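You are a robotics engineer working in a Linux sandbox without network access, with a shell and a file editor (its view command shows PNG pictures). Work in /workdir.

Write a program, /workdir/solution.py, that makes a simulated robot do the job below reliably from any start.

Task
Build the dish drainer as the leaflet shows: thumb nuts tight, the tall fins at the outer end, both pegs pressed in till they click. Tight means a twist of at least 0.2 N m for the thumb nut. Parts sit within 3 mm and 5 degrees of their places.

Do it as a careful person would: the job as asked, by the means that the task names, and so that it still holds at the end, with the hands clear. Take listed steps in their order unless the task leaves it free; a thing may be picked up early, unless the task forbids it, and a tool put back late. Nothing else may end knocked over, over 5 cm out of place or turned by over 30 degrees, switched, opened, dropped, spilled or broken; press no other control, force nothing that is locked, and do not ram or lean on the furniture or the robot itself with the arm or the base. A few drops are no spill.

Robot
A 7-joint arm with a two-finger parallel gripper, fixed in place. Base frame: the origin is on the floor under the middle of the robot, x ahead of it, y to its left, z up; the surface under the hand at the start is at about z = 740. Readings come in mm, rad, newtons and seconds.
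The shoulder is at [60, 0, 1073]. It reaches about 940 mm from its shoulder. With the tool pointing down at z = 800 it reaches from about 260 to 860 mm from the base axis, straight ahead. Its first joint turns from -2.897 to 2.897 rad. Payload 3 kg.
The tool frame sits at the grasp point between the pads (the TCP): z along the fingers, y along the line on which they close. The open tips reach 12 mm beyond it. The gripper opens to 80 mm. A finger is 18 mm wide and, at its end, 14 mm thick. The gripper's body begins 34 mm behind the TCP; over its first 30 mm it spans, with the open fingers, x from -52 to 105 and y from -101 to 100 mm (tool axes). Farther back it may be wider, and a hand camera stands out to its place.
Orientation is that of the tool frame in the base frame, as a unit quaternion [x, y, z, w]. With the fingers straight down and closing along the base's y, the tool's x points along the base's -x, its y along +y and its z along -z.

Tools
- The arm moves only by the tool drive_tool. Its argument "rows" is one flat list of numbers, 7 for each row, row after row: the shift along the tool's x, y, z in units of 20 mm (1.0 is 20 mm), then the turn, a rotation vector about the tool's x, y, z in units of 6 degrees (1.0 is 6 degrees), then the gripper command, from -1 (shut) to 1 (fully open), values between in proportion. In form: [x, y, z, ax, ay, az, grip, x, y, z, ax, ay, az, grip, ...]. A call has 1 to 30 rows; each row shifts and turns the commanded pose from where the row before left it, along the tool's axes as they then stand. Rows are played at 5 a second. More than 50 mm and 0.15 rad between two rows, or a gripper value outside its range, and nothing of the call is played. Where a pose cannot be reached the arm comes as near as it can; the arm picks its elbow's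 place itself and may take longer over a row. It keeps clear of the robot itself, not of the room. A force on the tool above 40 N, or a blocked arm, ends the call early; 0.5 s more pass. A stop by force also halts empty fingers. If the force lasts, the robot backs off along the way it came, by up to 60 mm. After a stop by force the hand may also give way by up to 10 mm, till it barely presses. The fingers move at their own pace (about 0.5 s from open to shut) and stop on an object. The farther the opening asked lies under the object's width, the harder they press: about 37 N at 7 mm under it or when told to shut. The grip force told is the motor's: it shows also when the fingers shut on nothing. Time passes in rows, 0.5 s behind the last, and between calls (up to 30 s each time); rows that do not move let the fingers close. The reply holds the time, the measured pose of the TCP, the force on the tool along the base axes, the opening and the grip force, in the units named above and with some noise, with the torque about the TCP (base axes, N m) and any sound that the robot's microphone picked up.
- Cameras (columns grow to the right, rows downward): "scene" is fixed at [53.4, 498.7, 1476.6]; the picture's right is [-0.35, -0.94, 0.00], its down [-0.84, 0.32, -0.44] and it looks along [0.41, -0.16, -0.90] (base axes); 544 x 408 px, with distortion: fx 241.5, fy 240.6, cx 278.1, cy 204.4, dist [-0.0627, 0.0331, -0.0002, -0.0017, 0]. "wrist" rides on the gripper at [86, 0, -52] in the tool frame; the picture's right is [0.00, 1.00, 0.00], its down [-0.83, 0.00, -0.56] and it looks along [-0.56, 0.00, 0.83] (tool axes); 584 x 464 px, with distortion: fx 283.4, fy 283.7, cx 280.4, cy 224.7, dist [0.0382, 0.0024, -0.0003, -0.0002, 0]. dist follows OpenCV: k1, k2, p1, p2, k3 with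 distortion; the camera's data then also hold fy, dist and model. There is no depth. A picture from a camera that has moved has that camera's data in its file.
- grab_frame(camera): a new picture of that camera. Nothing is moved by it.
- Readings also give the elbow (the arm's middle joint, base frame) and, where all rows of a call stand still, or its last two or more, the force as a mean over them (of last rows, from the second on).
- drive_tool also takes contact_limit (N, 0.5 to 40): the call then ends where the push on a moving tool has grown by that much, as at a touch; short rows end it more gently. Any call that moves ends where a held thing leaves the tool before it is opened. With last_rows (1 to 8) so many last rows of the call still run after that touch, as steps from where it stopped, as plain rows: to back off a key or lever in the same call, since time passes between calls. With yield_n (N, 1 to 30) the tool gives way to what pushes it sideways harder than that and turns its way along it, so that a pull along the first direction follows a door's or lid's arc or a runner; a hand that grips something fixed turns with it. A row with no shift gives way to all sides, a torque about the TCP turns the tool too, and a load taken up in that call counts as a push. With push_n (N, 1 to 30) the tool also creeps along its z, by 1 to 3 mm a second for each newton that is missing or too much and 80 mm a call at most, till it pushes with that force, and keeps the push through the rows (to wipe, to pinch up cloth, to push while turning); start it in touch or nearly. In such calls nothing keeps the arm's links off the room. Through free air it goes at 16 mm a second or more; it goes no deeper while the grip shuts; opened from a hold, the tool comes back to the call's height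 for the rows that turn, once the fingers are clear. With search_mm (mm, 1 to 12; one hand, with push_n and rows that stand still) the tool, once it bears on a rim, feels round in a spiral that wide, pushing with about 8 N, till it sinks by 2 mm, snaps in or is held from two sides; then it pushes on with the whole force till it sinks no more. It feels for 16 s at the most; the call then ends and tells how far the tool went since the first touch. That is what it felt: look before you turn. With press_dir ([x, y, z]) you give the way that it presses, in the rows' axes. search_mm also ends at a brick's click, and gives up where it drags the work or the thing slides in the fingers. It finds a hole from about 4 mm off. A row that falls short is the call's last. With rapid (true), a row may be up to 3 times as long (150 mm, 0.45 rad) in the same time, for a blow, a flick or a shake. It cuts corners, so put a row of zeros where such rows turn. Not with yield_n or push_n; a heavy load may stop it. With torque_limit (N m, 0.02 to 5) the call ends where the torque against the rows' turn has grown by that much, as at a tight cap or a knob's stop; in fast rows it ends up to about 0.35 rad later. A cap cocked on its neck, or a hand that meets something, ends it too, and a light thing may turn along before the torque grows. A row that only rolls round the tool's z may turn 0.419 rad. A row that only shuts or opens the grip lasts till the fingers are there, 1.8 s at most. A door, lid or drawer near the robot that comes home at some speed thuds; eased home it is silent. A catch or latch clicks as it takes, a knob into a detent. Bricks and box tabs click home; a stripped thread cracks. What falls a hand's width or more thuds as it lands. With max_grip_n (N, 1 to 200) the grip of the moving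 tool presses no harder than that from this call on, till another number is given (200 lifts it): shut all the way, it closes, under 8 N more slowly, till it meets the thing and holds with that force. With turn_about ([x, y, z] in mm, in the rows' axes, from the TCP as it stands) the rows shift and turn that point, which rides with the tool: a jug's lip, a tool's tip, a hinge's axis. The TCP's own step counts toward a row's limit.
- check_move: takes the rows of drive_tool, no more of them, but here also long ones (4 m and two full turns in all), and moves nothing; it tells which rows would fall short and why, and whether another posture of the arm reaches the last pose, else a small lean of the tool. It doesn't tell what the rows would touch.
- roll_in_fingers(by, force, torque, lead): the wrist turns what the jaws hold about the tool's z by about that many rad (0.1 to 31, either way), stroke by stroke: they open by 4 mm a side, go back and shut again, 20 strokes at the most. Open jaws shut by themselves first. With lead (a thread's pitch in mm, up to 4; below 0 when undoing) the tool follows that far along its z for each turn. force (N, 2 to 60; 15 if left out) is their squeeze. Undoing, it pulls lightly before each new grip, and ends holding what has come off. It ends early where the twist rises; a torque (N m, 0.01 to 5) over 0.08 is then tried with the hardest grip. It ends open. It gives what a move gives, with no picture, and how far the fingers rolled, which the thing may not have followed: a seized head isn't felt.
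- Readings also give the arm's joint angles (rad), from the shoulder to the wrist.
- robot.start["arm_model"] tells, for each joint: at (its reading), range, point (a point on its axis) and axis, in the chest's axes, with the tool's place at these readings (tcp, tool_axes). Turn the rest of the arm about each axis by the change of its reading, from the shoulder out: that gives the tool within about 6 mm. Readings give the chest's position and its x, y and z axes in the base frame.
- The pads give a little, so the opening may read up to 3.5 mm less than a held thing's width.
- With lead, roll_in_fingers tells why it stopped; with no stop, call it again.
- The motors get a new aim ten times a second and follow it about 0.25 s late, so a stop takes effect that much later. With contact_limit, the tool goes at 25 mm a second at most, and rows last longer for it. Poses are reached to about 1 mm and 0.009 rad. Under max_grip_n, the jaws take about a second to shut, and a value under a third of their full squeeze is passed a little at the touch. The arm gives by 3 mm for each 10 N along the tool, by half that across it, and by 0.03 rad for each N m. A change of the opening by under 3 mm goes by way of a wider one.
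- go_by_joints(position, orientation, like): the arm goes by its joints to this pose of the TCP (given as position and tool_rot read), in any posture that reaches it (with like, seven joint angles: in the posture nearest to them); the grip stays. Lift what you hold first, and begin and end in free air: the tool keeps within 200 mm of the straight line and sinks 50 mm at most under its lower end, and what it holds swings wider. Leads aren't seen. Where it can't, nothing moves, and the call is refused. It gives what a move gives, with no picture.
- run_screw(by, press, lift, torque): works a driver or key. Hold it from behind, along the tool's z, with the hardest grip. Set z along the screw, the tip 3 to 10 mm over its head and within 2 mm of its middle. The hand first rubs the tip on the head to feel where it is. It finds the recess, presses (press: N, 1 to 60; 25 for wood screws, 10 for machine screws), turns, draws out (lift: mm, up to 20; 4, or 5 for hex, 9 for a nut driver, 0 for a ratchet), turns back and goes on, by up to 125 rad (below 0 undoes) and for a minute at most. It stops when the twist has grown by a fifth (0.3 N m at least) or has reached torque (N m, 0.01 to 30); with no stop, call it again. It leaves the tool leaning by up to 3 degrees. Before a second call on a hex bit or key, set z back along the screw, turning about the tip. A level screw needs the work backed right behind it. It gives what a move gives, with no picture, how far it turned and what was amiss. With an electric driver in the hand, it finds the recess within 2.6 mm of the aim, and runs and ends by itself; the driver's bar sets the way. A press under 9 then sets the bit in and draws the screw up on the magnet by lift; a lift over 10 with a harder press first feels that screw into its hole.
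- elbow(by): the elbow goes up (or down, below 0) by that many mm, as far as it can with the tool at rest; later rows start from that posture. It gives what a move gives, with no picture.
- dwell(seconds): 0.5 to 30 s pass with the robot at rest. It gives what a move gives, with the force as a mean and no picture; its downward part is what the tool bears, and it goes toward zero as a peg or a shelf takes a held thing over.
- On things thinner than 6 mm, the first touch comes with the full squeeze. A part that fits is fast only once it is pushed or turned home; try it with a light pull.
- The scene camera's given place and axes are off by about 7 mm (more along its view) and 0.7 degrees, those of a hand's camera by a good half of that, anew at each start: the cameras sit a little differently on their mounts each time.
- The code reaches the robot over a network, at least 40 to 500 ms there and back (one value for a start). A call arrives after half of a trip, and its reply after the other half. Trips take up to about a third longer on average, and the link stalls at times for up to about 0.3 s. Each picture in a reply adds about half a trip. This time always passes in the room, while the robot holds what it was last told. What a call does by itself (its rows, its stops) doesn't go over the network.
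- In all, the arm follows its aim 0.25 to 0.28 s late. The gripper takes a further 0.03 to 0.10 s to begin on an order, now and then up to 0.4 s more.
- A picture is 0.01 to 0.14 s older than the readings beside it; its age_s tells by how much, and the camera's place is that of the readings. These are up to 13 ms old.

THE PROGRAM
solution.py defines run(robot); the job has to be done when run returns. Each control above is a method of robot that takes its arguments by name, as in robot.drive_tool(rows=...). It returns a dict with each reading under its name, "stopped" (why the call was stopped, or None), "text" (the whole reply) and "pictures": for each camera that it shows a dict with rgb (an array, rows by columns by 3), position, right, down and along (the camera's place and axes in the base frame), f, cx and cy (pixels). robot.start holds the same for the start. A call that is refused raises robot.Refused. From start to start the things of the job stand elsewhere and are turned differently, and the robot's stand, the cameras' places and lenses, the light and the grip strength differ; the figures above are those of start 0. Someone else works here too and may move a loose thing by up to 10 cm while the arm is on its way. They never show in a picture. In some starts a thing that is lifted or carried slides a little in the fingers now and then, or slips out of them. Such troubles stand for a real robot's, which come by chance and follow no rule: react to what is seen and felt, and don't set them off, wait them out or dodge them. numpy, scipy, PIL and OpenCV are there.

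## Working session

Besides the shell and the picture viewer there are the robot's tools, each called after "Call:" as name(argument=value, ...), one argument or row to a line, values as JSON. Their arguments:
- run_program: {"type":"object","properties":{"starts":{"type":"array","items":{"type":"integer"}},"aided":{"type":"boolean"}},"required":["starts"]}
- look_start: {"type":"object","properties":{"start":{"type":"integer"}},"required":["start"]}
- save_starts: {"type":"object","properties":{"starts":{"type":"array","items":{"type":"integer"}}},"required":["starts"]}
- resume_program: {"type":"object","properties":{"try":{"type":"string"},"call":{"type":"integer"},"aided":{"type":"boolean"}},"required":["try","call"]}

Start 0 reads:
time_s: 0.0
position: [426.5, 85.4, 1072.8]
tool_rot: [0.0, 1.0, 0.0, 0.0]
force: [-0.6, 0.3, 0.6]
torque: [-0.02, 0.02, -0.01]
grip_width: 80.1
grip_force: 0.0
joint angles: [0.213, -0.532, 0.014, 2.592, 0.009, 1.082, 0.222]
elbow: [-27.1, -16.5, 1388.7]
chest position: [-0.1, -0.0, 1073.0]
chest axes: [[1.0, 0.0, 0.0], [0.0, 1.0, 0.0], [0.0, 0.0, 1.0]]
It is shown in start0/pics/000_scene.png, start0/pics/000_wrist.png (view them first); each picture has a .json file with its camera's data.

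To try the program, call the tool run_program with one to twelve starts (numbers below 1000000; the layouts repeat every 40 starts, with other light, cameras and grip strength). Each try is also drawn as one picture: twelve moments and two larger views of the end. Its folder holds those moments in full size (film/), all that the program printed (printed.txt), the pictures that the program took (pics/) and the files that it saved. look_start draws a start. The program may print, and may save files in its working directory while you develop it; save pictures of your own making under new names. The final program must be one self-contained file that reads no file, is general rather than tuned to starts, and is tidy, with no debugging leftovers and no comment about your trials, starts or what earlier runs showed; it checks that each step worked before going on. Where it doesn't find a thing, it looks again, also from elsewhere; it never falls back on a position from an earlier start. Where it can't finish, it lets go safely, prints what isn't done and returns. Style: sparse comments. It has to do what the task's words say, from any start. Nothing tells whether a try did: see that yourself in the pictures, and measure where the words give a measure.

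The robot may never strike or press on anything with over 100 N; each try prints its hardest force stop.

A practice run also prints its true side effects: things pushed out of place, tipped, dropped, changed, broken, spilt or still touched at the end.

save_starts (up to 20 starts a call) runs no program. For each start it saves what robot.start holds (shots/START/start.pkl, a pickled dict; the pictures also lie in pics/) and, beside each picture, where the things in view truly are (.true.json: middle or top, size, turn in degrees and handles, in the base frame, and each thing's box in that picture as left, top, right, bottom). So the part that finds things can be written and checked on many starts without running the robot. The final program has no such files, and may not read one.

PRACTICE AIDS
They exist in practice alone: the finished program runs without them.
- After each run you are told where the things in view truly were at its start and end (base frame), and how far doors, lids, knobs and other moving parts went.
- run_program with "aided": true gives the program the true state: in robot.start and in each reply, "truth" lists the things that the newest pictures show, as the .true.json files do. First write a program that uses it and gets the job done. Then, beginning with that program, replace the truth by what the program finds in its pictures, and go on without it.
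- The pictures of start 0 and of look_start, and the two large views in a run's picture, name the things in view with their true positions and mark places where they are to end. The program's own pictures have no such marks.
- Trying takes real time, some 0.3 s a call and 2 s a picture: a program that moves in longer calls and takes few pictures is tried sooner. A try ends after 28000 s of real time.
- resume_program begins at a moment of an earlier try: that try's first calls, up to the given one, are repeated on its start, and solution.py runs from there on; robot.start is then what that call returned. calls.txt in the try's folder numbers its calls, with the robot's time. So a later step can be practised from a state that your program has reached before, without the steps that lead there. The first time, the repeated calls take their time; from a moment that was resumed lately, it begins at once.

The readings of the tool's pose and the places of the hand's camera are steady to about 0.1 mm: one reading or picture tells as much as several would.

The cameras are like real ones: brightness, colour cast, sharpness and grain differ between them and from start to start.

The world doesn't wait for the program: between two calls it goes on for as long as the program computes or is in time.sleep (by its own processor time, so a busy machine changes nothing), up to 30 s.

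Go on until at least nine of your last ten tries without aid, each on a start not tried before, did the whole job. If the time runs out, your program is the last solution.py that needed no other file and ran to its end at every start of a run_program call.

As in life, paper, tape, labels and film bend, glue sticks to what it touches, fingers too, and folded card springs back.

```bash
cd /workdir; ls -laR . | head -50; cat start0/pics/*.json; nproc; free -g; python3 -c "import cv2, numpy, scipy; print(cv2.__version__, numpy.__version__, scipy.__version__)"
```

```text
.:
total 16
drwxr-xr-x  4 agent agent 4096 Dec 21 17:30 .
drwxr-xr-x 22 root  root  4096 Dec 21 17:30 ..
drwxr-xr-x  2 agent agent 4096 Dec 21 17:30 pics
drwxr-xr-x  3 agent agent 4096 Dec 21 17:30 start0

./pics:
total 8
drwxr-xr-x 2 agent agent 4096 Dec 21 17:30 .
drwxr-xr-x 4 agent agent 4096 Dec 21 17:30 ..

./start0:
total 12
drwxr-xr-x 3 agent agent 4096 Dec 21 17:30 .
drwxr-xr-x 4 agent agent 4096 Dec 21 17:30 ..
drwxr-xr-x 2 agent agent 4096 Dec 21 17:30 pics

./start0/pics:
total 672
drwxr-xr-x 2 agent agent   4096 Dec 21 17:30 .
drwxr-xr-x 3 agent agent   4096 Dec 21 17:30 ..
-rw-r--r-- 1 agent agent    275 Jan  1  1970 000_scene.json
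-rw-r--r-- 1 agent agent 326409 Jan  1  1970 000_scene.png
-rw-r--r-- 1 agent agent    271 Jan  1  1970 000_wrist.json
-rw-r--r-- 1 agent agent 341973 Jan  1  1970 000_wrist.png
{"position": [53.4, 498.7, 1476.6], "right": [-0.3545, -0.9351, 0.0], "down": [-0.8409, 0.3188, -0.4374], "along": [0.409, -0.1551, -0.8993], "f": 241.5, "cx": 278.1, "cy": 204.4, "fy": 240.6, "dist": [-0.0627, 0.0331, -0.0002, -0.0017, 0], "model": "radial", "age_s": 0.025}{"position": [340.5, 84.2, 1125.4], "right": [0.0008, 1.0, 0.0004], "down": [0.8272, -0.0009, 0.5619], "along": [0.5619, -0.0001, -0.8272], "f": 283.4, "cx": 280.4, "cy": 224.7, "fy": 283.7, "dist": [0.0382, 0.0024, -0.0003, -0.0002, 0], "model": "radial", "age_s": 0.05}2
               total        used        free      shared  buff/cache   available
Mem:               3           0           3           0           0           3
Swap:              0           0           0
4.12.0 2.3.5 1.16.1
```

View /workdir/start0/pics/000_scene.png

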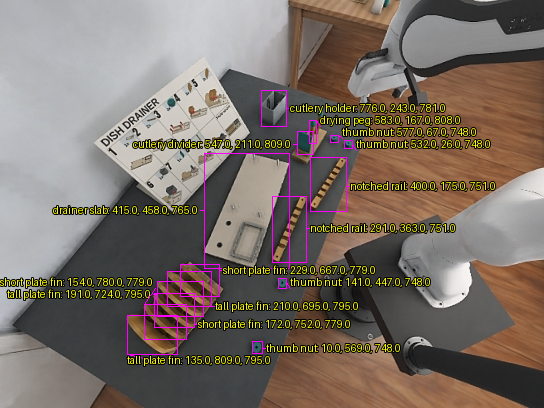

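View /workdir/start0/pics/000_wrist.png

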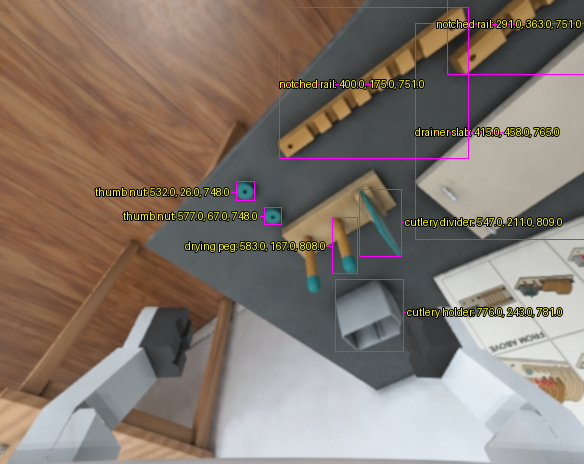

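Call:
save_starts(
  starts=[0,1,2,3,4,5,6,7,8,9,10,11,12,13,14,15,16,17,18,19],
)

```text
shots/0: start.pkl, pics/000_scene.true.json, pics/000_wrist.true.json
shots/1: start.pkl, pics/000_scene.true.json, pics/000_wrist.true.json
shots/2: start.pkl, pics/000_scene.true.json, pics/000_wrist.true.json
shots/3: start.pkl, pics/000_scene.true.json, pics/000_wrist.true.json
shots/4: start.pkl, pics/000_scene.true.json, pics/000_wrist.true.json
shots/5: start.pkl, pics/000_scene.true.json, pics/000_wrist.true.json
shots/6: start.pkl, pics/000_scene.true.json, pics/000_wrist.true.json
shots/7: start.pkl, pics/000_scene.true.json, pics/000_wrist.true.json
shots/8: start.pkl, pics/000_scene.true.json, pics/000_wrist.true.json
shots/9: start.pkl, pics/000_scene.true.json, pics/000_wrist.true.json
shots/10: start.pkl, pics/000_scene.true.json, pics/000_wrist.true.json
shots/11: start.pkl, pics/000_scene.true.json, pics/000_wrist.true.json
shots/12: start.pkl, pics/000_scene.true.json, pics/000_wrist.true.json
shots/13: start.pkl, pics/000_scene.true.json, pics/000_wrist.true.json
shots/14: start.pkl, pics/000_scene.true.json, pics/000_wrist.true.json
shots/15: start.pkl, pics/000_scene.true.json, pics/000_wrist.true.json
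shots/16: start.pkl, pics/000_scene.true.json, pics/000_wrist.true.json
shots/17: start.pkl, pics/000_scene.true.json, pics/000_wrist.true.json
shots/18: start.pkl, pics/000_scene.true.json, pics/000_wrist.true.json
shots/19: start.pkl, pics/000_scene.true.json, pics/000_wrist.true.json
```

Call:
look_start(
  start=1,
)

```text
time_s: 0.0
position: [425.6, 40.9, 1074.5]
tool_rot: [0.0, 1.0, 0.0, 0.0]
force: [0.0, -0.8, 0.2]
torque: [0.02, 0.0, -0.02]
grip_width: 80.0
grip_force: 0.2
joint angles: [0.103, -0.564, 0.007, 2.611, 0.003, 1.094, 0.106]
elbow: [-39.0, -11.7, 1384.7]
chest position: [-0.2, -0.0, 1073.1]
chest axes: [[1.0, 0.0, 0.0], [0.0, 1.0, 0.0], [0.0, 0.0, 1.0]]
pictures: runs/002_start1/pics/000_scene.png, runs/002_start1/pics/000_wrist.png
```

```bash
cd /workdir; ls -R shots/0 runs; cat shots/0/pics/000_scene.true.json | python3 -m json.tool | head -400 | tr -d ' \n' ; echo; python3 -c "
import pickle
s=pickle.load(open('shots/0/start.pkl','rb'))
for k,v in s.items():
    if k=='pictures':
        for c,p in v.items(): print(c,{a:(b if a!='rgb' else b.shape) for a,b in p.items()})
    else: print(k,':',v)
"
```

```text
runs:
002_start1

runs/002_start1:
pics

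runs/002_start1/pics:
000_scene.json
000_scene.png
000_wrist.json
000_wrist.png

shots/0:
pics
start.pkl

shots/0/pics:
000_scene.json
000_scene.png
000_scene.true.json
000_wrist.json
000_wrist.png
000_wrist.true.json
{"time_s":0.0,"things":[{"name":"drainerslab","centre":[415.0,458.0,765.0],"size":[390.0,160.0,50.0],"yaw":143.0,"tilt":0,"foot_top_z":[740.0,790.0],"box":[204,153,289,268]},{"name":"notchedrail","centre":[291.0,363.0,751.0],"size":[228.0,20.0,22.0],"yaw":136.0,"tilt":0,"foot_top_z":[740.0,762.0],"box":[272,196,306,262]},{"name":"notchedrail","centre":[400.0,175.0,751.0],"size":[228.0,20.0,22.0],"yaw":127.0,"tilt":0,"foot_top_z":[740.0,762.0],"box":[310,157,346,211]},{"name":"tallplatefin","centre":[135.0,809.0,795.0],"size":[10.0,132.0,95.0],"yaw":-56.0,"tilt":0,"foot_top_z":[748.0,843.0],"box":[127,315,177,354]},{"name":"tallplatefin","centre":[191.0,724.0,795.0],"size":[10.0,132.0,95.0],"yaw":-56.0,"tilt":0,"foot_top_z":[748.0,843.0],"box":[157,281,203,316]},{"name":"tallplatefin","centre":[210.0,695.0,795.0],"size":[10.0,132.0,95.0],"yaw":-56.0,"tilt":0,"foot_top_z":[748.0,843.0],"box":[167,271,211,306]},{"name":"shortplatefin","centre":[154.0,780.0,779.0],"size":[10.0,132.0,62.0],"yaw":-56.0,"tilt":0,"foot_top_z":[748.0,810.0],"box":[144,304,186,339]},{"name":"shortplatefin","centre":[172.0,752.0,779.0],"size":[10.0,132.0,62.0],"yaw":-56.0,"tilt":0,"foot_top_z":[748.0,810.0],"box":[154,293,194,327]},{"name":"shortplatefin","centre":[229.0,667.0,779.0],"size":[10.0,132.0,62.0],"yaw":-56.0,"tilt":0,"foot_top_z":[748.0,810.0],"box":[180,264,219,296]},{"name":"cutleryholder","centre":[776.0,243.0,781.0],"size":[100.0,58.0,82.0],"yaw":-51.0,"tilt":0,"foot_top_z":[740.0,822.0],"box":[261,90,286,126]},{"name":"cutlerydivider","centre":[547.0,211.0,809.0],"size":[5.0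,50.0,102.0],"yaw":-51.0,"tilt":0,"foot_top_z":[758.0,860.0],"box":[297,131,313,154]},{"name":"thumbnut","centre":[141.0,447.0,748.0],"size":[25.0,25.0,16.0],"yaw":-35.0,"tilt":0,"foot_top_z":[740.0,755.0],"box":[278,278,286,288]},{"name":"thumbnut","centre":[10.0,569.0,748.0],"size":[25.0,25.0,16.0],"yaw":104.0,"tilt":0,"foot_top_z":[740.0,755.0],"box":[252,341,262,353]},{"name":"thumbnut","centre":[577.0,67.0,748.0],"size":[25.0,25.0,16.0],"yaw":40.0,"tilt":0,"foot_top_z":[740.0,755.0],"box":[330,135,338,142]},{"name":"thumbnut","centre":[532.0,26.0,748.0],"size":[25.0,25.0,16.0],"yaw":5.0,"tilt":0,"foot_top_z":[740.0,755.0],"box":[344,140,352,148]},{"name":"dryingpeg","centre":[583.0,167.0,808.0],"size":[17.0,17.0,124.0],"yaw":129.0,"tilt":0,"foot_top_z":[746.0,870.0],"box":[309,120,316,
stopped : None
text : time_s: 0.0
position: [426.5, 85.4, 1072.8]
tool_rot: [0.0, 1.0, 0.0, 0.0]
force: [-0.6, 0.3, 0.6]
torque: [-0.02, 0.02, -0.01]
grip_width: 80.1
grip_force: 0.0
joint angles: [0.213, -0.532, 0.014, 2.592, 0.009, 1.082, 0.222]
elbow: [-27.1, -16.5, 1388.7]
chest position: [-0.1, -0.0, 1073.0]
chest axes: [[1.0, 0.0, 0.0], [0.0, 1.0, 0.0], [0.0, 0.0, 1.0]]
time_s : 0.0
position : [426.5, 85.4, 1072.8]
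tool_rot : [0.0, 1.0, 0.0, 0.0]
force : [-0.6, 0.3, 0.6]
torque : [-0.02, 0.02, -0.01]
grip_width : 80.1
grip_force : 0.0
joint angles : [0.213, -0.532, 0.014, 2.592, 0.009, 1.082, 0.222]
elbow : [-27.1, -16.5, 1388.7]
chest position : [-0.1, -0.0, 1073.0]
chest axes : [[1.0, 0.0, 0.0], [0.0, 1.0, 0.0], [0.0, 0.0, 1.0]]
scene {'position': array([  53.4,  498.7, 1476.6]), 'right': array([-0.3545, -0.9351,  0.    ]), 'down': array([-0.8409,  0.3188, -0.4374]), 'along': array([ 0.409 , -0.1551, -0.8993]), 'f': 241.5, 'cx': 278.1, 'cy': 204.4, 'fy': 240.6, 'dist': array([-0.0627,  0.0331, -0.0002, -0.0017,  0.    ]), 'model': 'radial', 'age_s': 0.025, 'rgb': (408, 544, 3)}
wrist {'position': array([ 340.5,   84.2, 1125.4]), 'right': array([8.e-04, 1.e+00, 4.e-04]), 'down': array([ 0.8272, -0.0009,  0.5619]), 'along': array([ 5.619e-01, -1.000e-04, -8.272e-01]), 'f': 283.4, 'cx': 280.4, 'cy': 224.7, 'fy': 283.7, 'dist': array([ 0.0382,  0.0024, -0.0003, -0.0002,  0.    ]), 'model': 'radial', 'age_s': 0.05, 'rgb': (464, 584, 3)}
arm_model : {'at': [0.2131, -0.53285, 0.01484, 2.59181, 0.00855, 1.08298, 0.22183], 'range': [[-2.86234, 2.86234], [-1.72788, 1.72788], [-2.86234, 2.86234], [0.10472, 3.03687], [-2.86234, 2.86234], [-0.57596, 3.12414], [-3.64774, 2.07694]], 'point': [[60.0, 0.0, 0.0], [60.0, 0.0, 0.0], [-96.9, -33.9, 272.2], [-27.7, -17.7, 314.1], [340.7, 66.1, 206.9], [340.7, 66.1, 206.9], [426.6, 85.4, 99.8]], 'axis': [[0.0, 0.0, 1.0], [-0.2114, 0.9774, 0.0], [-0.4965, -0.1074, 0.8614], [-0.2238, 0.9746, -0.0075], [0.8616, 0.1943, -0.469], [-0.22, 0.9755, 0.0], [-0.0003, -0.0001, -1.0]], 'slides': [False, False, False, False, False, False, False], 'tcp': [426.5, 85.4, -0.2], 'tool_axes': [[-1.0, 0.0001, 0.0003], [0.0001, 1.0, -0.0001], [-0.0003, -0.0001, -1.0]]}
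```

View /workdir/runs/002_start1/pics/000_scene.png

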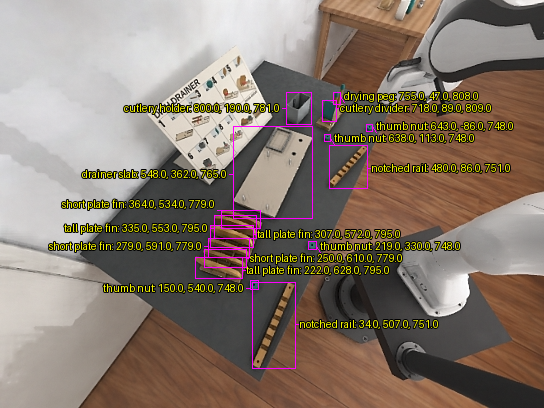

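Call:
save_starts(
  starts=[20,21,22,23,24,25,26,27,28,29,30,31,32,33,34,35,36,37,38,39],
)

```text
shots/20: start.pkl, pics/000_scene.true.json, pics/000_wrist.true.json
shots/21: start.pkl, pics/000_scene.true.json, pics/000_wrist.true.json
shots/22: start.pkl, pics/000_scene.true.json, pics/000_wrist.true.json
shots/23: start.pkl, pics/000_scene.true.json, pics/000_wrist.true.json
shots/24: start.pkl, pics/000_scene.true.json, pics/000_wrist.true.json
shots/25: start.pkl, pics/000_scene.true.json, pics/000_wrist.true.json
shots/26: start.pkl, pics/000_scene.true.json, pics/000_wrist.true.json
shots/27: start.pkl, pics/000_scene.true.json, pics/000_wrist.true.json
shots/28: start.pkl, pics/000_scene.true.json, pics/000_wrist.true.json
shots/29: start.pkl, pics/000_scene.true.json, pics/000_wrist.true.json
shots/30: start.pkl, pics/000_scene.true.json, pics/000_wrist.true.json
shots/31: start.pkl, pics/000_scene.true.json, pics/000_wrist.true.json
shots/32: start.pkl, pics/000_scene.true.json, pics/000_wrist.true.json
shots/33: start.pkl, pics/000_scene.true.json, pics/000_wrist.true.json
shots/34: start.pkl, pics/000_scene.true.json, pics/000_wrist.true.json
shots/35: start.pkl, pics/000_scene.true.json, pics/000_wrist.true.json
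shots/36: start.pkl, pics/000_scene.true.json, pics/000_wrist.true.json
shots/37: start.pkl, pics/000_scene.true.json, pics/000_wrist.true.json
shots/38: start.pkl, pics/000_scene.true.json, pics/000_wrist.true.json
shots/39: start.pkl, pics/000_scene.true.json, pics/000_wrist.true.json
```

```bash
cd /workdir; mkdir -p tmp; cat > tmp/mont.py <<'E'
import pickle, cv2, numpy as np, json
for k in range(0,40,6):
    ims=[]
    for s in range(k,min(40,k+6)):
        st=pickle.load(open(f'shots/{s}/start.pkl','rb'))
        im=st['pictures']['scene']['rgb'][:,:,::-1].copy()
        cv2.putText(im,str(s),(5,25),0,0.9,(0,0,255),2)
        ims.append(im)
    while len(ims)<6: ims.append(np.zeros_like(ims[0]))
    ims=[cv2.resize(i,(544,408)) for i in ims]
    cv2.imwrite(f'tmp/m{k}.png',np.vstack([np.hstack(ims[:3]),np.hstack(ims[3:])]))
E
python3 tmp/mont.py; python3 -c "
import json
d=json.load(open('shots/0/pics/000_scene.true.json'))
for k in d: 
    if k!='things': print(k,d[k])
for t in d['things'][-3:]: print(t)
import pickle
for s in range(40):
    st=pickle.load(open(f'shots/{s}/start.pkl','rb'))
    d=json.load(open(f'shots/{s}/pics/000_scene.true.json'))
    sl=[t for t in d['things'] if 'slab' in t['name']][0]
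    p=st['pictures']
    print(s,st['position'],p['scene']['position'],p['scene']['rgb'].shape,p['scene']['f'],p['wrist']['rgb'].shape,p['wrist']['f'],sl['centre'],sl['size'],sl['yaw'],len(d['things']))
"
```

```text
time_s 0.0
{'name': 'thumb nut', 'centre': [577.0, 67.0, 748.0], 'size': [25.0, 25.0, 16.0], 'yaw': 40.0, 'tilt': 0, 'foot_top_z': [740.0, 755.0], 'box': [330, 135, 338, 142]}
{'name': 'thumb nut', 'centre': [532.0, 26.0, 748.0], 'size': [25.0, 25.0, 16.0], 'yaw': 5.0, 'tilt': 0, 'foot_top_z': [740.0, 755.0], 'box': [344, 140, 352, 148]}
{'name': 'drying peg', 'centre': [583.0, 167.0, 808.0], 'size': [17.0, 17.0, 124.0], 'yaw': 129.0, 'tilt': 0, 'foot_top_z': [746.0, 870.0], 'box': [309, 120, 316, 143]}
0 [426.5, 85.4, 1072.8] [  53.4  498.7 1476.6] (408, 544, 3) 241.5 (464, 584, 3) 283.4 [415.0, 458.0, 765.0] [390.0, 160.0, 50.0] 143.0 16
1 [425.6, 40.9, 1074.5] [  53.4  499.  1476.6] (408, 544, 3) 227.5 (464, 584, 3) 283.4 [548.0, 362.0, 765.0] [390.0, 160.0, 50.0] -39.0 16
2 [30.0, 483.4, 1027.4] [ 398.5  497.9 1476.1] (408, 544, 3) 259.6 (464, 584, 3) 283.4 [398.0, 372.0, 765.0] [390.0, 160.0, 50.0] -45.0 16
3 [408.8, -187.8, 1066.9] [ 398.4  645.2 1477.5] (408, 544, 3) 221.2 (464, 584, 3) 283.4 [538.0, -7.0, 765.0] [390.0, 160.0, 50.0] -87.0 16
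4 [185.4, 372.6, 1037.8] [ 399.8  648.  1476.1] (408, 544, 3) 284.2 (464, 584, 3) 283.4 [391.0, 440.0, 765.0] [390.0, 160.0, 50.0] -38.0 16
5 [68.4, 443.6, 1033.0] [ 398.6  648.  1476.1] (408, 544, 3) 282.8 (464, 584, 3) 283.4 [501.0, 326.0, 765.0] [390.0, 160.0, 50.0] -34.0 16
6 [194.0, 393.4, 1080.5] [ 220.4 -494.  1478.5] (408, 544, 3) 249.2 (464, 584, 3) 283.4 [461.0, 425.0, 765.0] [390.0, 160.0, 50.0] -48.0 16
7 [345.8, 374.8, 1087.2] [ 401.  -642.5 1480.8] (408, 544, 3) 290.3 (464, 584, 3) 283.4 [370.0, 385.0, 765.0] [390.0, 160.0, 50.0] 136.0 16
8 [485.4, 167.9, 986.9] [  55.1 -495.2 1479.9] (408, 544, 3) 240.0 (464, 584, 3) 283.4 [591.0, 376.0, 765.0] [390.0, 160.0, 50.0] -46.0 16
9 [403.9, 170.0, 1010.4] [ 398.8  646.7 1476.5] (408, 544, 3) 242.7 (464, 584, 3) 283.4 [573.0, 306.0, 765.0] [390.0, 160.0, 50.0] -44.0 16
10 [438.5, 207.6, 1001.8] [ 221.6 -642.8 1320.6] (408, 544, 3) 241.0 (464, 584, 3) 283.4 [507.0, 362.0, 765.0] [390.0, 160.0, 50.0] -44.0 16
11 [523.2, -24.1, 1077.6] [ 225.4 -496.  1319.3] (408, 544, 3) 216.9 (464, 584, 3) 283.4 [604.0, 136.0, 765.0] [390.0, 160.0, 50.0] -94.0 16
12 [392.2, 399.6, 998.3] [ 399.6  646.6 1476.6] (408, 544, 3) 264.3 (464, 584, 3) 283.4 [583.0, 347.0, 765.0] [390.0, 160.0, 50.0] -46.0 16
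13 [181.2, 391.3, 1002.4] [ 397.9 -495.3 1477.6] (408, 544, 3) 213.8 (464, 584, 3) 283.4 [492.0, 369.0, 765.0] [390.0, 160.0, 50.0] -44.0 16
14 [202.1, 446.4, 1017.5] [ 398.6  647.3 1316.3] (408, 544, 3) 237.5 (464, 584, 3) 283.4 [410.0, 440.0, 765.0] [390.0, 160.0, 50.0] -43.0 16
15 [507.2, 12.2, 1011.0] [  53.9  498.2 1477. ] (408, 544, 3) 245.2 (464, 584, 3) 283.4 [541.0, 402.0, 765.0] [390.0, 160.0, 50.0] 136.0 16
16 [391.4, 124.2, 1083.6] [  54.5  500.7 1317.2] (408, 544, 3) 191.9 (464, 584, 3) 283.4 [519.0, 387.0, 765.0] [390.0, 160.0, 50.0] -49.0 16
17 [122.1, 519.1, 989.1] [ 219.9 -642.  1482.4] (408, 544, 3) 210.5 (464, 584, 3) 283.4 [530.0, 342.0, 765.0] [390.0, 160.0, 50.0] -45.0 16
18 [331.8, 450.9, 1082.7] [ 401.9 -494.  1478.6] (408, 544, 3) 276.8 (464, 584, 3) 283.4 [436.0, 392.0, 765.0] [390.0, 160.0, 50.0] 133.0 16
19 [348.5, 337.9, 1059.7] [ 399.4  647.2 1476.3] (408, 544, 3) 247.6 (464, 584, 3) 283.4 [580.0, 384.0, 765.0] [390.0, 160.0, 50.0] -39.0 16
20 [449.2, 197.1, 1089.6] [  53.9  502.2 1317.1] (408, 544, 3) 191.9 (464, 584, 3) 283.4 [415.0, 439.0, 765.0] [390.0, 160.0, 50.0] -41.0 16
21 [277.1, 475.7, 1000.4] [ 219.7 -493.9 1478.5] (408, 544, 3) 283.2 (464, 584, 3) 283.4 [495.0, 445.0, 765.0] [390.0, 160.0, 50.0] -47.0 16
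22 [503.2, 180.5, 984.4] [ 399.1  647.  1476.3] (408, 544, 3) 214.8 (464, 584, 3) 283.4 [461.0, 490.0, 765.0] [390.0, 160.0, 50.0] -47.0 16
23 [76.1, 538.9, 1067.7] [ 401.5 -492.6 1320.9] (408, 544, 3) 264.6 (464, 584, 3) 283.4 [523.0, 421.0, 765.0] [390.0, 160.0, 50.0] -46.0 16
24 [12.4, 418.5, 1017.8] [ 398.7  647.9 1316.2] (408, 544, 3) 191.9 (464, 584, 3) 283.4 [449.0, 421.0, 765.0] [390.0, 160.0, 50.0] -45.0 16
25 [-8.4, 418.6, 980.6] [ 399.8  498.  1476. ] (408, 544, 3) 211.1 (464, 584, 3) 283.4 [438.0, 377.0, 765.0] [390.0, 160.0, 50.0] -49.0 16
26 [445.5, 121.1, 1066.8] [  52.9  498.4 1476.5] (408, 544, 3) 216.3 (464, 584, 3) 283.4 [414.0, 458.0, 765.0] [390.0, 160.0, 50.0] -49.0 16
27 [7.7, 406.7, 1022.8] [ 398.3 -644.7 1478. ] (408, 544, 3) 249.9 (464, 584, 3) 283.4 [516.0, 426.0, 765.0] [390.0, 160.0, 50.0] 137.0 16
28 [401.7, 84.8, 1055.8] [ 402.9  647.4 1476.8] (408, 544, 3) 191.9 (464, 584, 3) 283.4 [539.0, 387.0, 765.0] [390.0, 160.0, 50.0] -48.0 16
29 [394.0, 397.7, 1020.0] [ 400.5 -642.8 1320. ] (408, 544, 3) 276.6 (464, 584, 3) 283.4 [504.0, 346.0, 765.0] [390.0, 160.0, 50.0] -51.0 16
30 [379.2, 124.9, 1052.9] [ 400.7 -643.3 1319.2] (408, 544, 3) 261.7 (464, 584, 3) 283.4 [535.0, 458.0, 765.0] [390.0, 160.0, 50.0] -46.0 16
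31 [397.5, 102.4, 1082.4] [ 403.4  646.6 1477.4] (408, 544, 3) 276.1 (464, 584, 3) 283.4 [609.0, 146.0, 765.0] [390.0, 160.0, 50.0] -93.0 16
32 [351.7, 435.5, 1080.8] [ 221.3 -494.7 1477.9] (408, 544, 3) 230.4 (464, 584, 3) 283.4 [571.0, -23.0, 765.0] [390.0, 160.0, 50.0] -88.0 16
33 [407.6, 263.0, 998.9] [ 399.4  646.9 1316.3] (408, 544, 3) 195.6 (464, 584, 3) 283.4 [509.0, 477.0, 765.0] [390.0, 160.0, 50.0] -51.0 16
34 [355.8, 329.9, 1029.1] [ 398.7  647.3 1476.3] (408, 544, 3) 281.8 (464, 584, 3) 283.4 [511.0, 417.0, 765.0] [390.0, 160.0, 50.0] -46.0 16
35 [458.0, -159.3, 1021.9] [  51.5 -644.1 1478.5] (408, 544, 3) 229.5 (464, 584, 3) 283.4 [588.0, 138.0, 765.0] [390.0, 160.0, 50.0] -92.0 16
36 [144.3, 536.4, 1020.5] [ 399.6  646.8 1476.4] (408, 544, 3) 277.2 (464, 584, 3) 283.4 [545.0, 285.0, 765.0] [390.0, 160.0, 50.0] -44.0 16
37 [345.0, 440.8, 1062.3] [ 403.1 -644.6 1478.7] (408, 544, 3) 232.7 (464, 584, 3) 283.4 [541.0, 342.0, 765.0] [390.0, 160.0, 50.0] -41.0 16
38 [386.6, 293.4, 1066.8] [ 402.4 -495.3 1477.8] (408, 544, 3) 236.2 (464, 584, 3) 283.4 [507.0, 476.0, 765.0] [390.0, 160.0, 50.0] -40.0 16
39 [433.0, -80.1, 1084.5] [  56.   497.2 1319.2] (408, 544, 3) 248.0 (464, 584, 3) 283.4 [637.0, 99.0, 765.0] [390.0, 160.0, 50.0] -89.0 16
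```

View /workdir/tmp/m0.png

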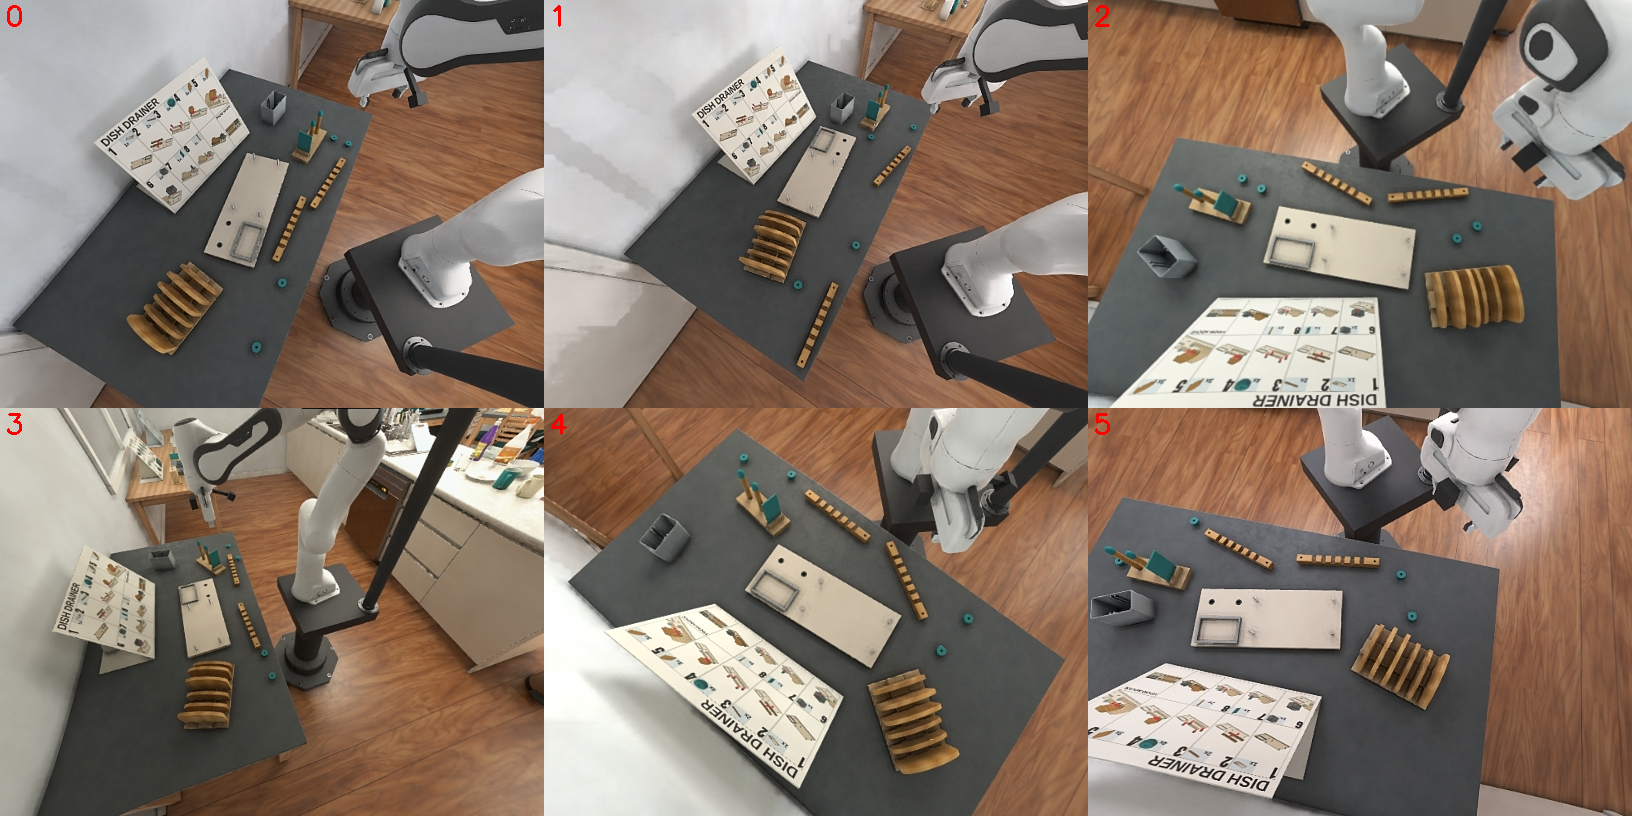

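View /workdir/tmp/m6.png

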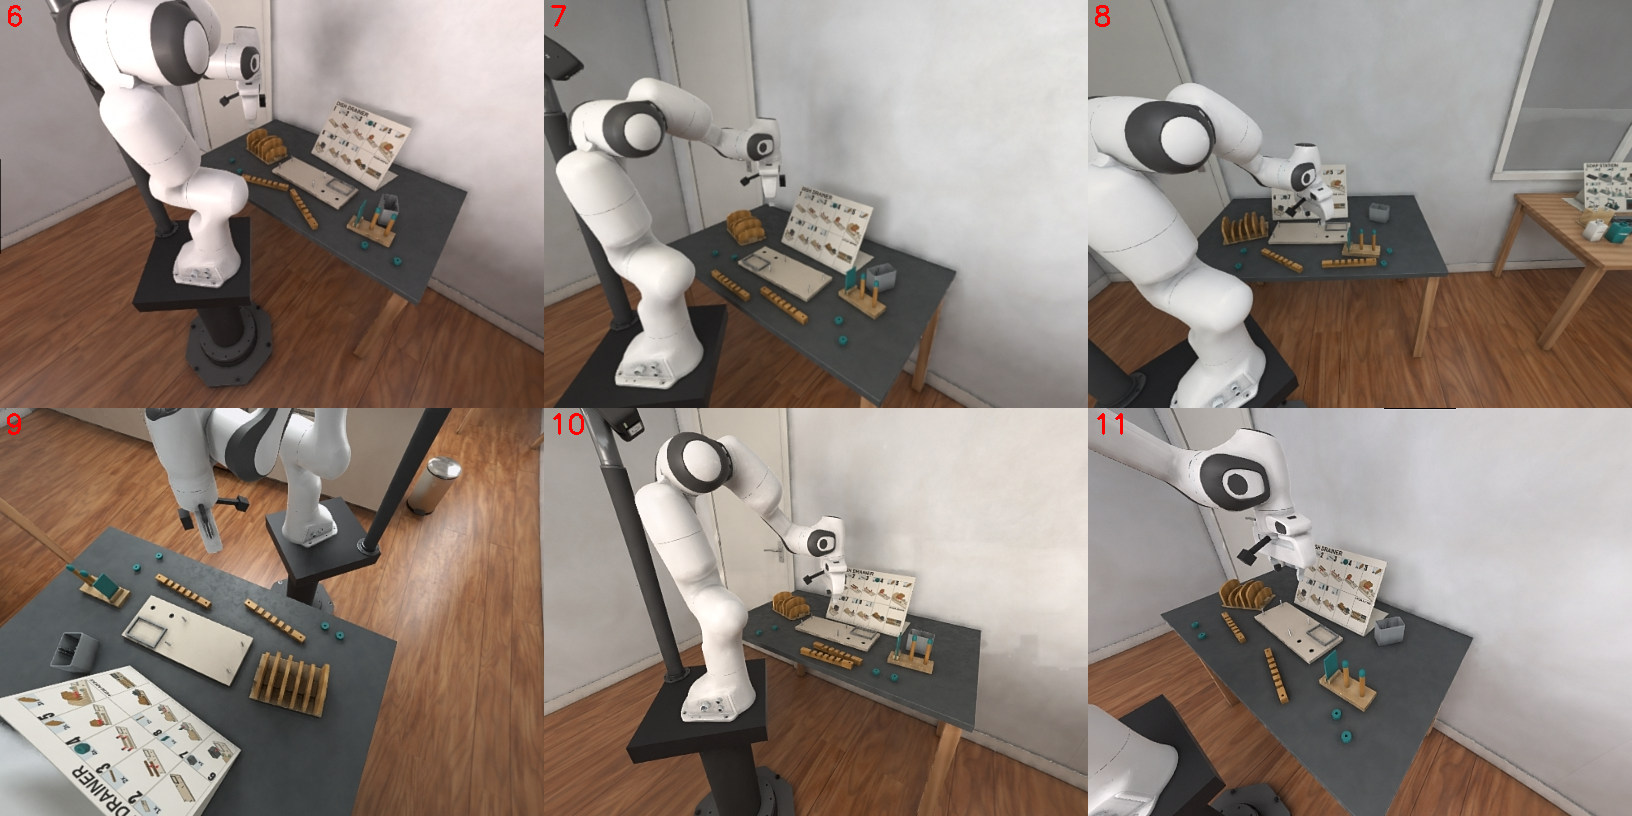

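View /workdir/tmp/m30.png

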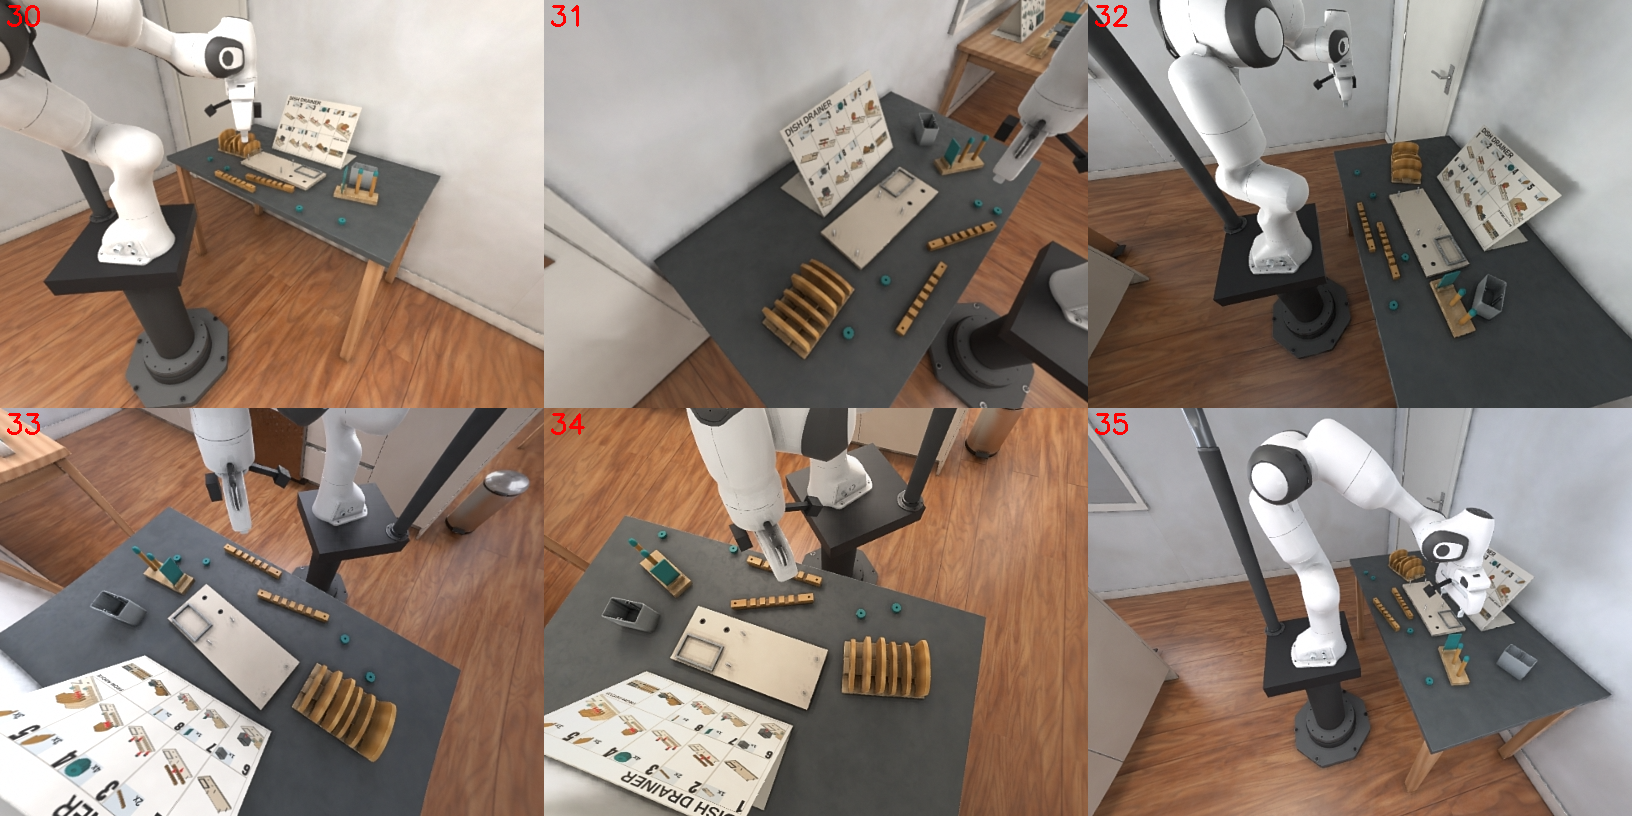

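```bash
cd /workdir; cat > tmp/lay.py <<'E'
import json, numpy as np, cv2
tiles=[]
for s in range(40):
    d=json.load(open(f'shots/{s}/pics/000_scene.true.json'))['things']
    im=np.full((330,330,3),255,np.uint8)
    def P(x,y): return (int(230-y/4.5),int(260-x/4.5))
    for r in (300,500,700,860): cv2.circle(im,P(0,0),int(r/4.5),(220,220,220),1)
    for t in d:
        c=t['centre'];a=np.radians(t['yaw']);R=np.array([[np.cos(a),-np.sin(a)],[np.sin(a),np.cos(a)]])
        pts=[P(*(R@np.array([sx*t['size'][0]/2,sy*t['size'][1]/2])+c[:2])) for sx,sy in((1,1),(1,-1),(-1,-1),(-1,1))]
        col={'dra':(0,0,0),'not':(0,128,255),'tal':(0,0,255),'sho':(255,0,255),'thu':(128,128,0),'cut':(255,0,0),'dry':(0,160,0)}[t['name'][:3]]
        cv2.polylines(im,[np.array(pts)],True,col,1)
        if t['name'][:3]=='dra': cv2.line(im,P(*c[:2]),P(*(R@[150,0]+c[:2])),col)
    cv2.putText(im,str(s),(5,20),0,0.6,(0,0,255),2)
    tiles.append(im[50:])
    cv2.putText(tiles[-1],str(s),(5,20),0,0.6,(0,0,255),2)
for k in (0,20):
    cv2.imwrite(f'tmp/lay{k}.png',np.vstack([np.hstack(tiles[k+i*5:k+i*5+5]) for i in range(4)]))
E
python3 tmp/lay.py
```

```text
Traceback (most recent call last):
  File "/workdir/tmp/lay.py", line 11, in <module>
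    col={'dra':(0,0,0),'not':(0,128,255),'tal':(0,0,255),'sho':(255,0,255),'thu':(128,128,0),'cut':(255,0,0),'dry':(0,160,0)}[t['name'][:3]]
        ~~~~~~~~~~~~~~~~~~~~~~~~~~~~~~~~~~~~~~~~~~~~~~~~~~~~~~~~~~~~~~~~~~~~~~~~~~~~~~~~~~~~~~~~~~~~~~~~~~~~~~~~~~~~~~~~~~~~~^^^^^^^^^^^^^^^
KeyError: 'peg'
```

View /workdir/tmp/lay0.png

```text
The path /workdir/tmp/lay0.png does not exist. Please provide a valid path.
```

```bash
cd /workdir; python3 - <<'E'
import json,collections
c=collections.Counter()
for s in range(40):
  for cam in ('scene','wrist'):
    d=json.load(open(f'shots/{s}/pics/000_{cam}.true.json'))['things']
    for t in d:
        c[(t['name'],tuple(t['size']),tuple(t['foot_top_z']),tuple(t.keys()))]+=1
for k,v in sorted(c.items()): print(k[:3],v, k[3][5:])
E
sed -i "s/'dry':(0,160,0)}\[t\['name'\]\[:3\]\]/'dry':(0,160,0)}.get(t['name'][:3],(0,255,0))/" tmp/lay.py; python3 tmp/lay.py
```

```text
('cutlery divider', (5.0, 50.0, 102.0), (758.0, 860.0)) 4 ('foot_top_z',)
('cutlery divider', (5.0, 50.0, 102.0), (758.0, 860.0)) 76 ('foot_top_z', 'box')
('cutlery holder', (100.0, 58.0, 82.0), (740.0, 822.0)) 1 ('foot_top_z',)
('cutlery holder', (100.0, 58.0, 82.0), (740.0, 822.0)) 79 ('foot_top_z', 'box')
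('drainer slab', (390.0, 160.0, 50.0), (740.0, 790.0)) 80 ('foot_top_z', 'box')
('drying peg', (17.0, 17.0, 124.0), (746.0, 870.0)) 9 ('foot_top_z',)
('drying peg', (17.0, 17.0, 124.0), (746.0, 870.0)) 79 ('foot_top_z', 'box')
('notched rail', (228.0, 20.0, 22.0), (740.0, 762.0)) 5 ('foot_top_z',)
('notched rail', (228.0, 20.0, 22.0), (740.0, 762.0)) 155 ('foot_top_z', 'box')
('peg holder', (170.0, 64.0, 36.0), (740.0, 776.0)) 2 ('foot_top_z', 'box')
('short plate fin', (10.0, 132.0, 62.0), (748.0, 810.0)) 61 ('foot_top_z',)
('short plate fin', (10.0, 132.0, 62.0), (748.0, 810.0)) 177 ('foot_top_z', 'box')
('tall plate fin', (10.0, 132.0, 95.0), (748.0, 843.0)) 67 ('foot_top_z',)
('tall plate fin', (10.0, 132.0, 95.0), (748.0, 843.0)) 173 ('foot_top_z', 'box')
('thumb nut', (25.0, 25.0, 16.0), (740.0, 755.0)) 70 ('foot_top_z',)
('thumb nut', (25.0, 25.0, 16.0), (740.0, 755.0)) 242 ('foot_top_z', 'box')
```

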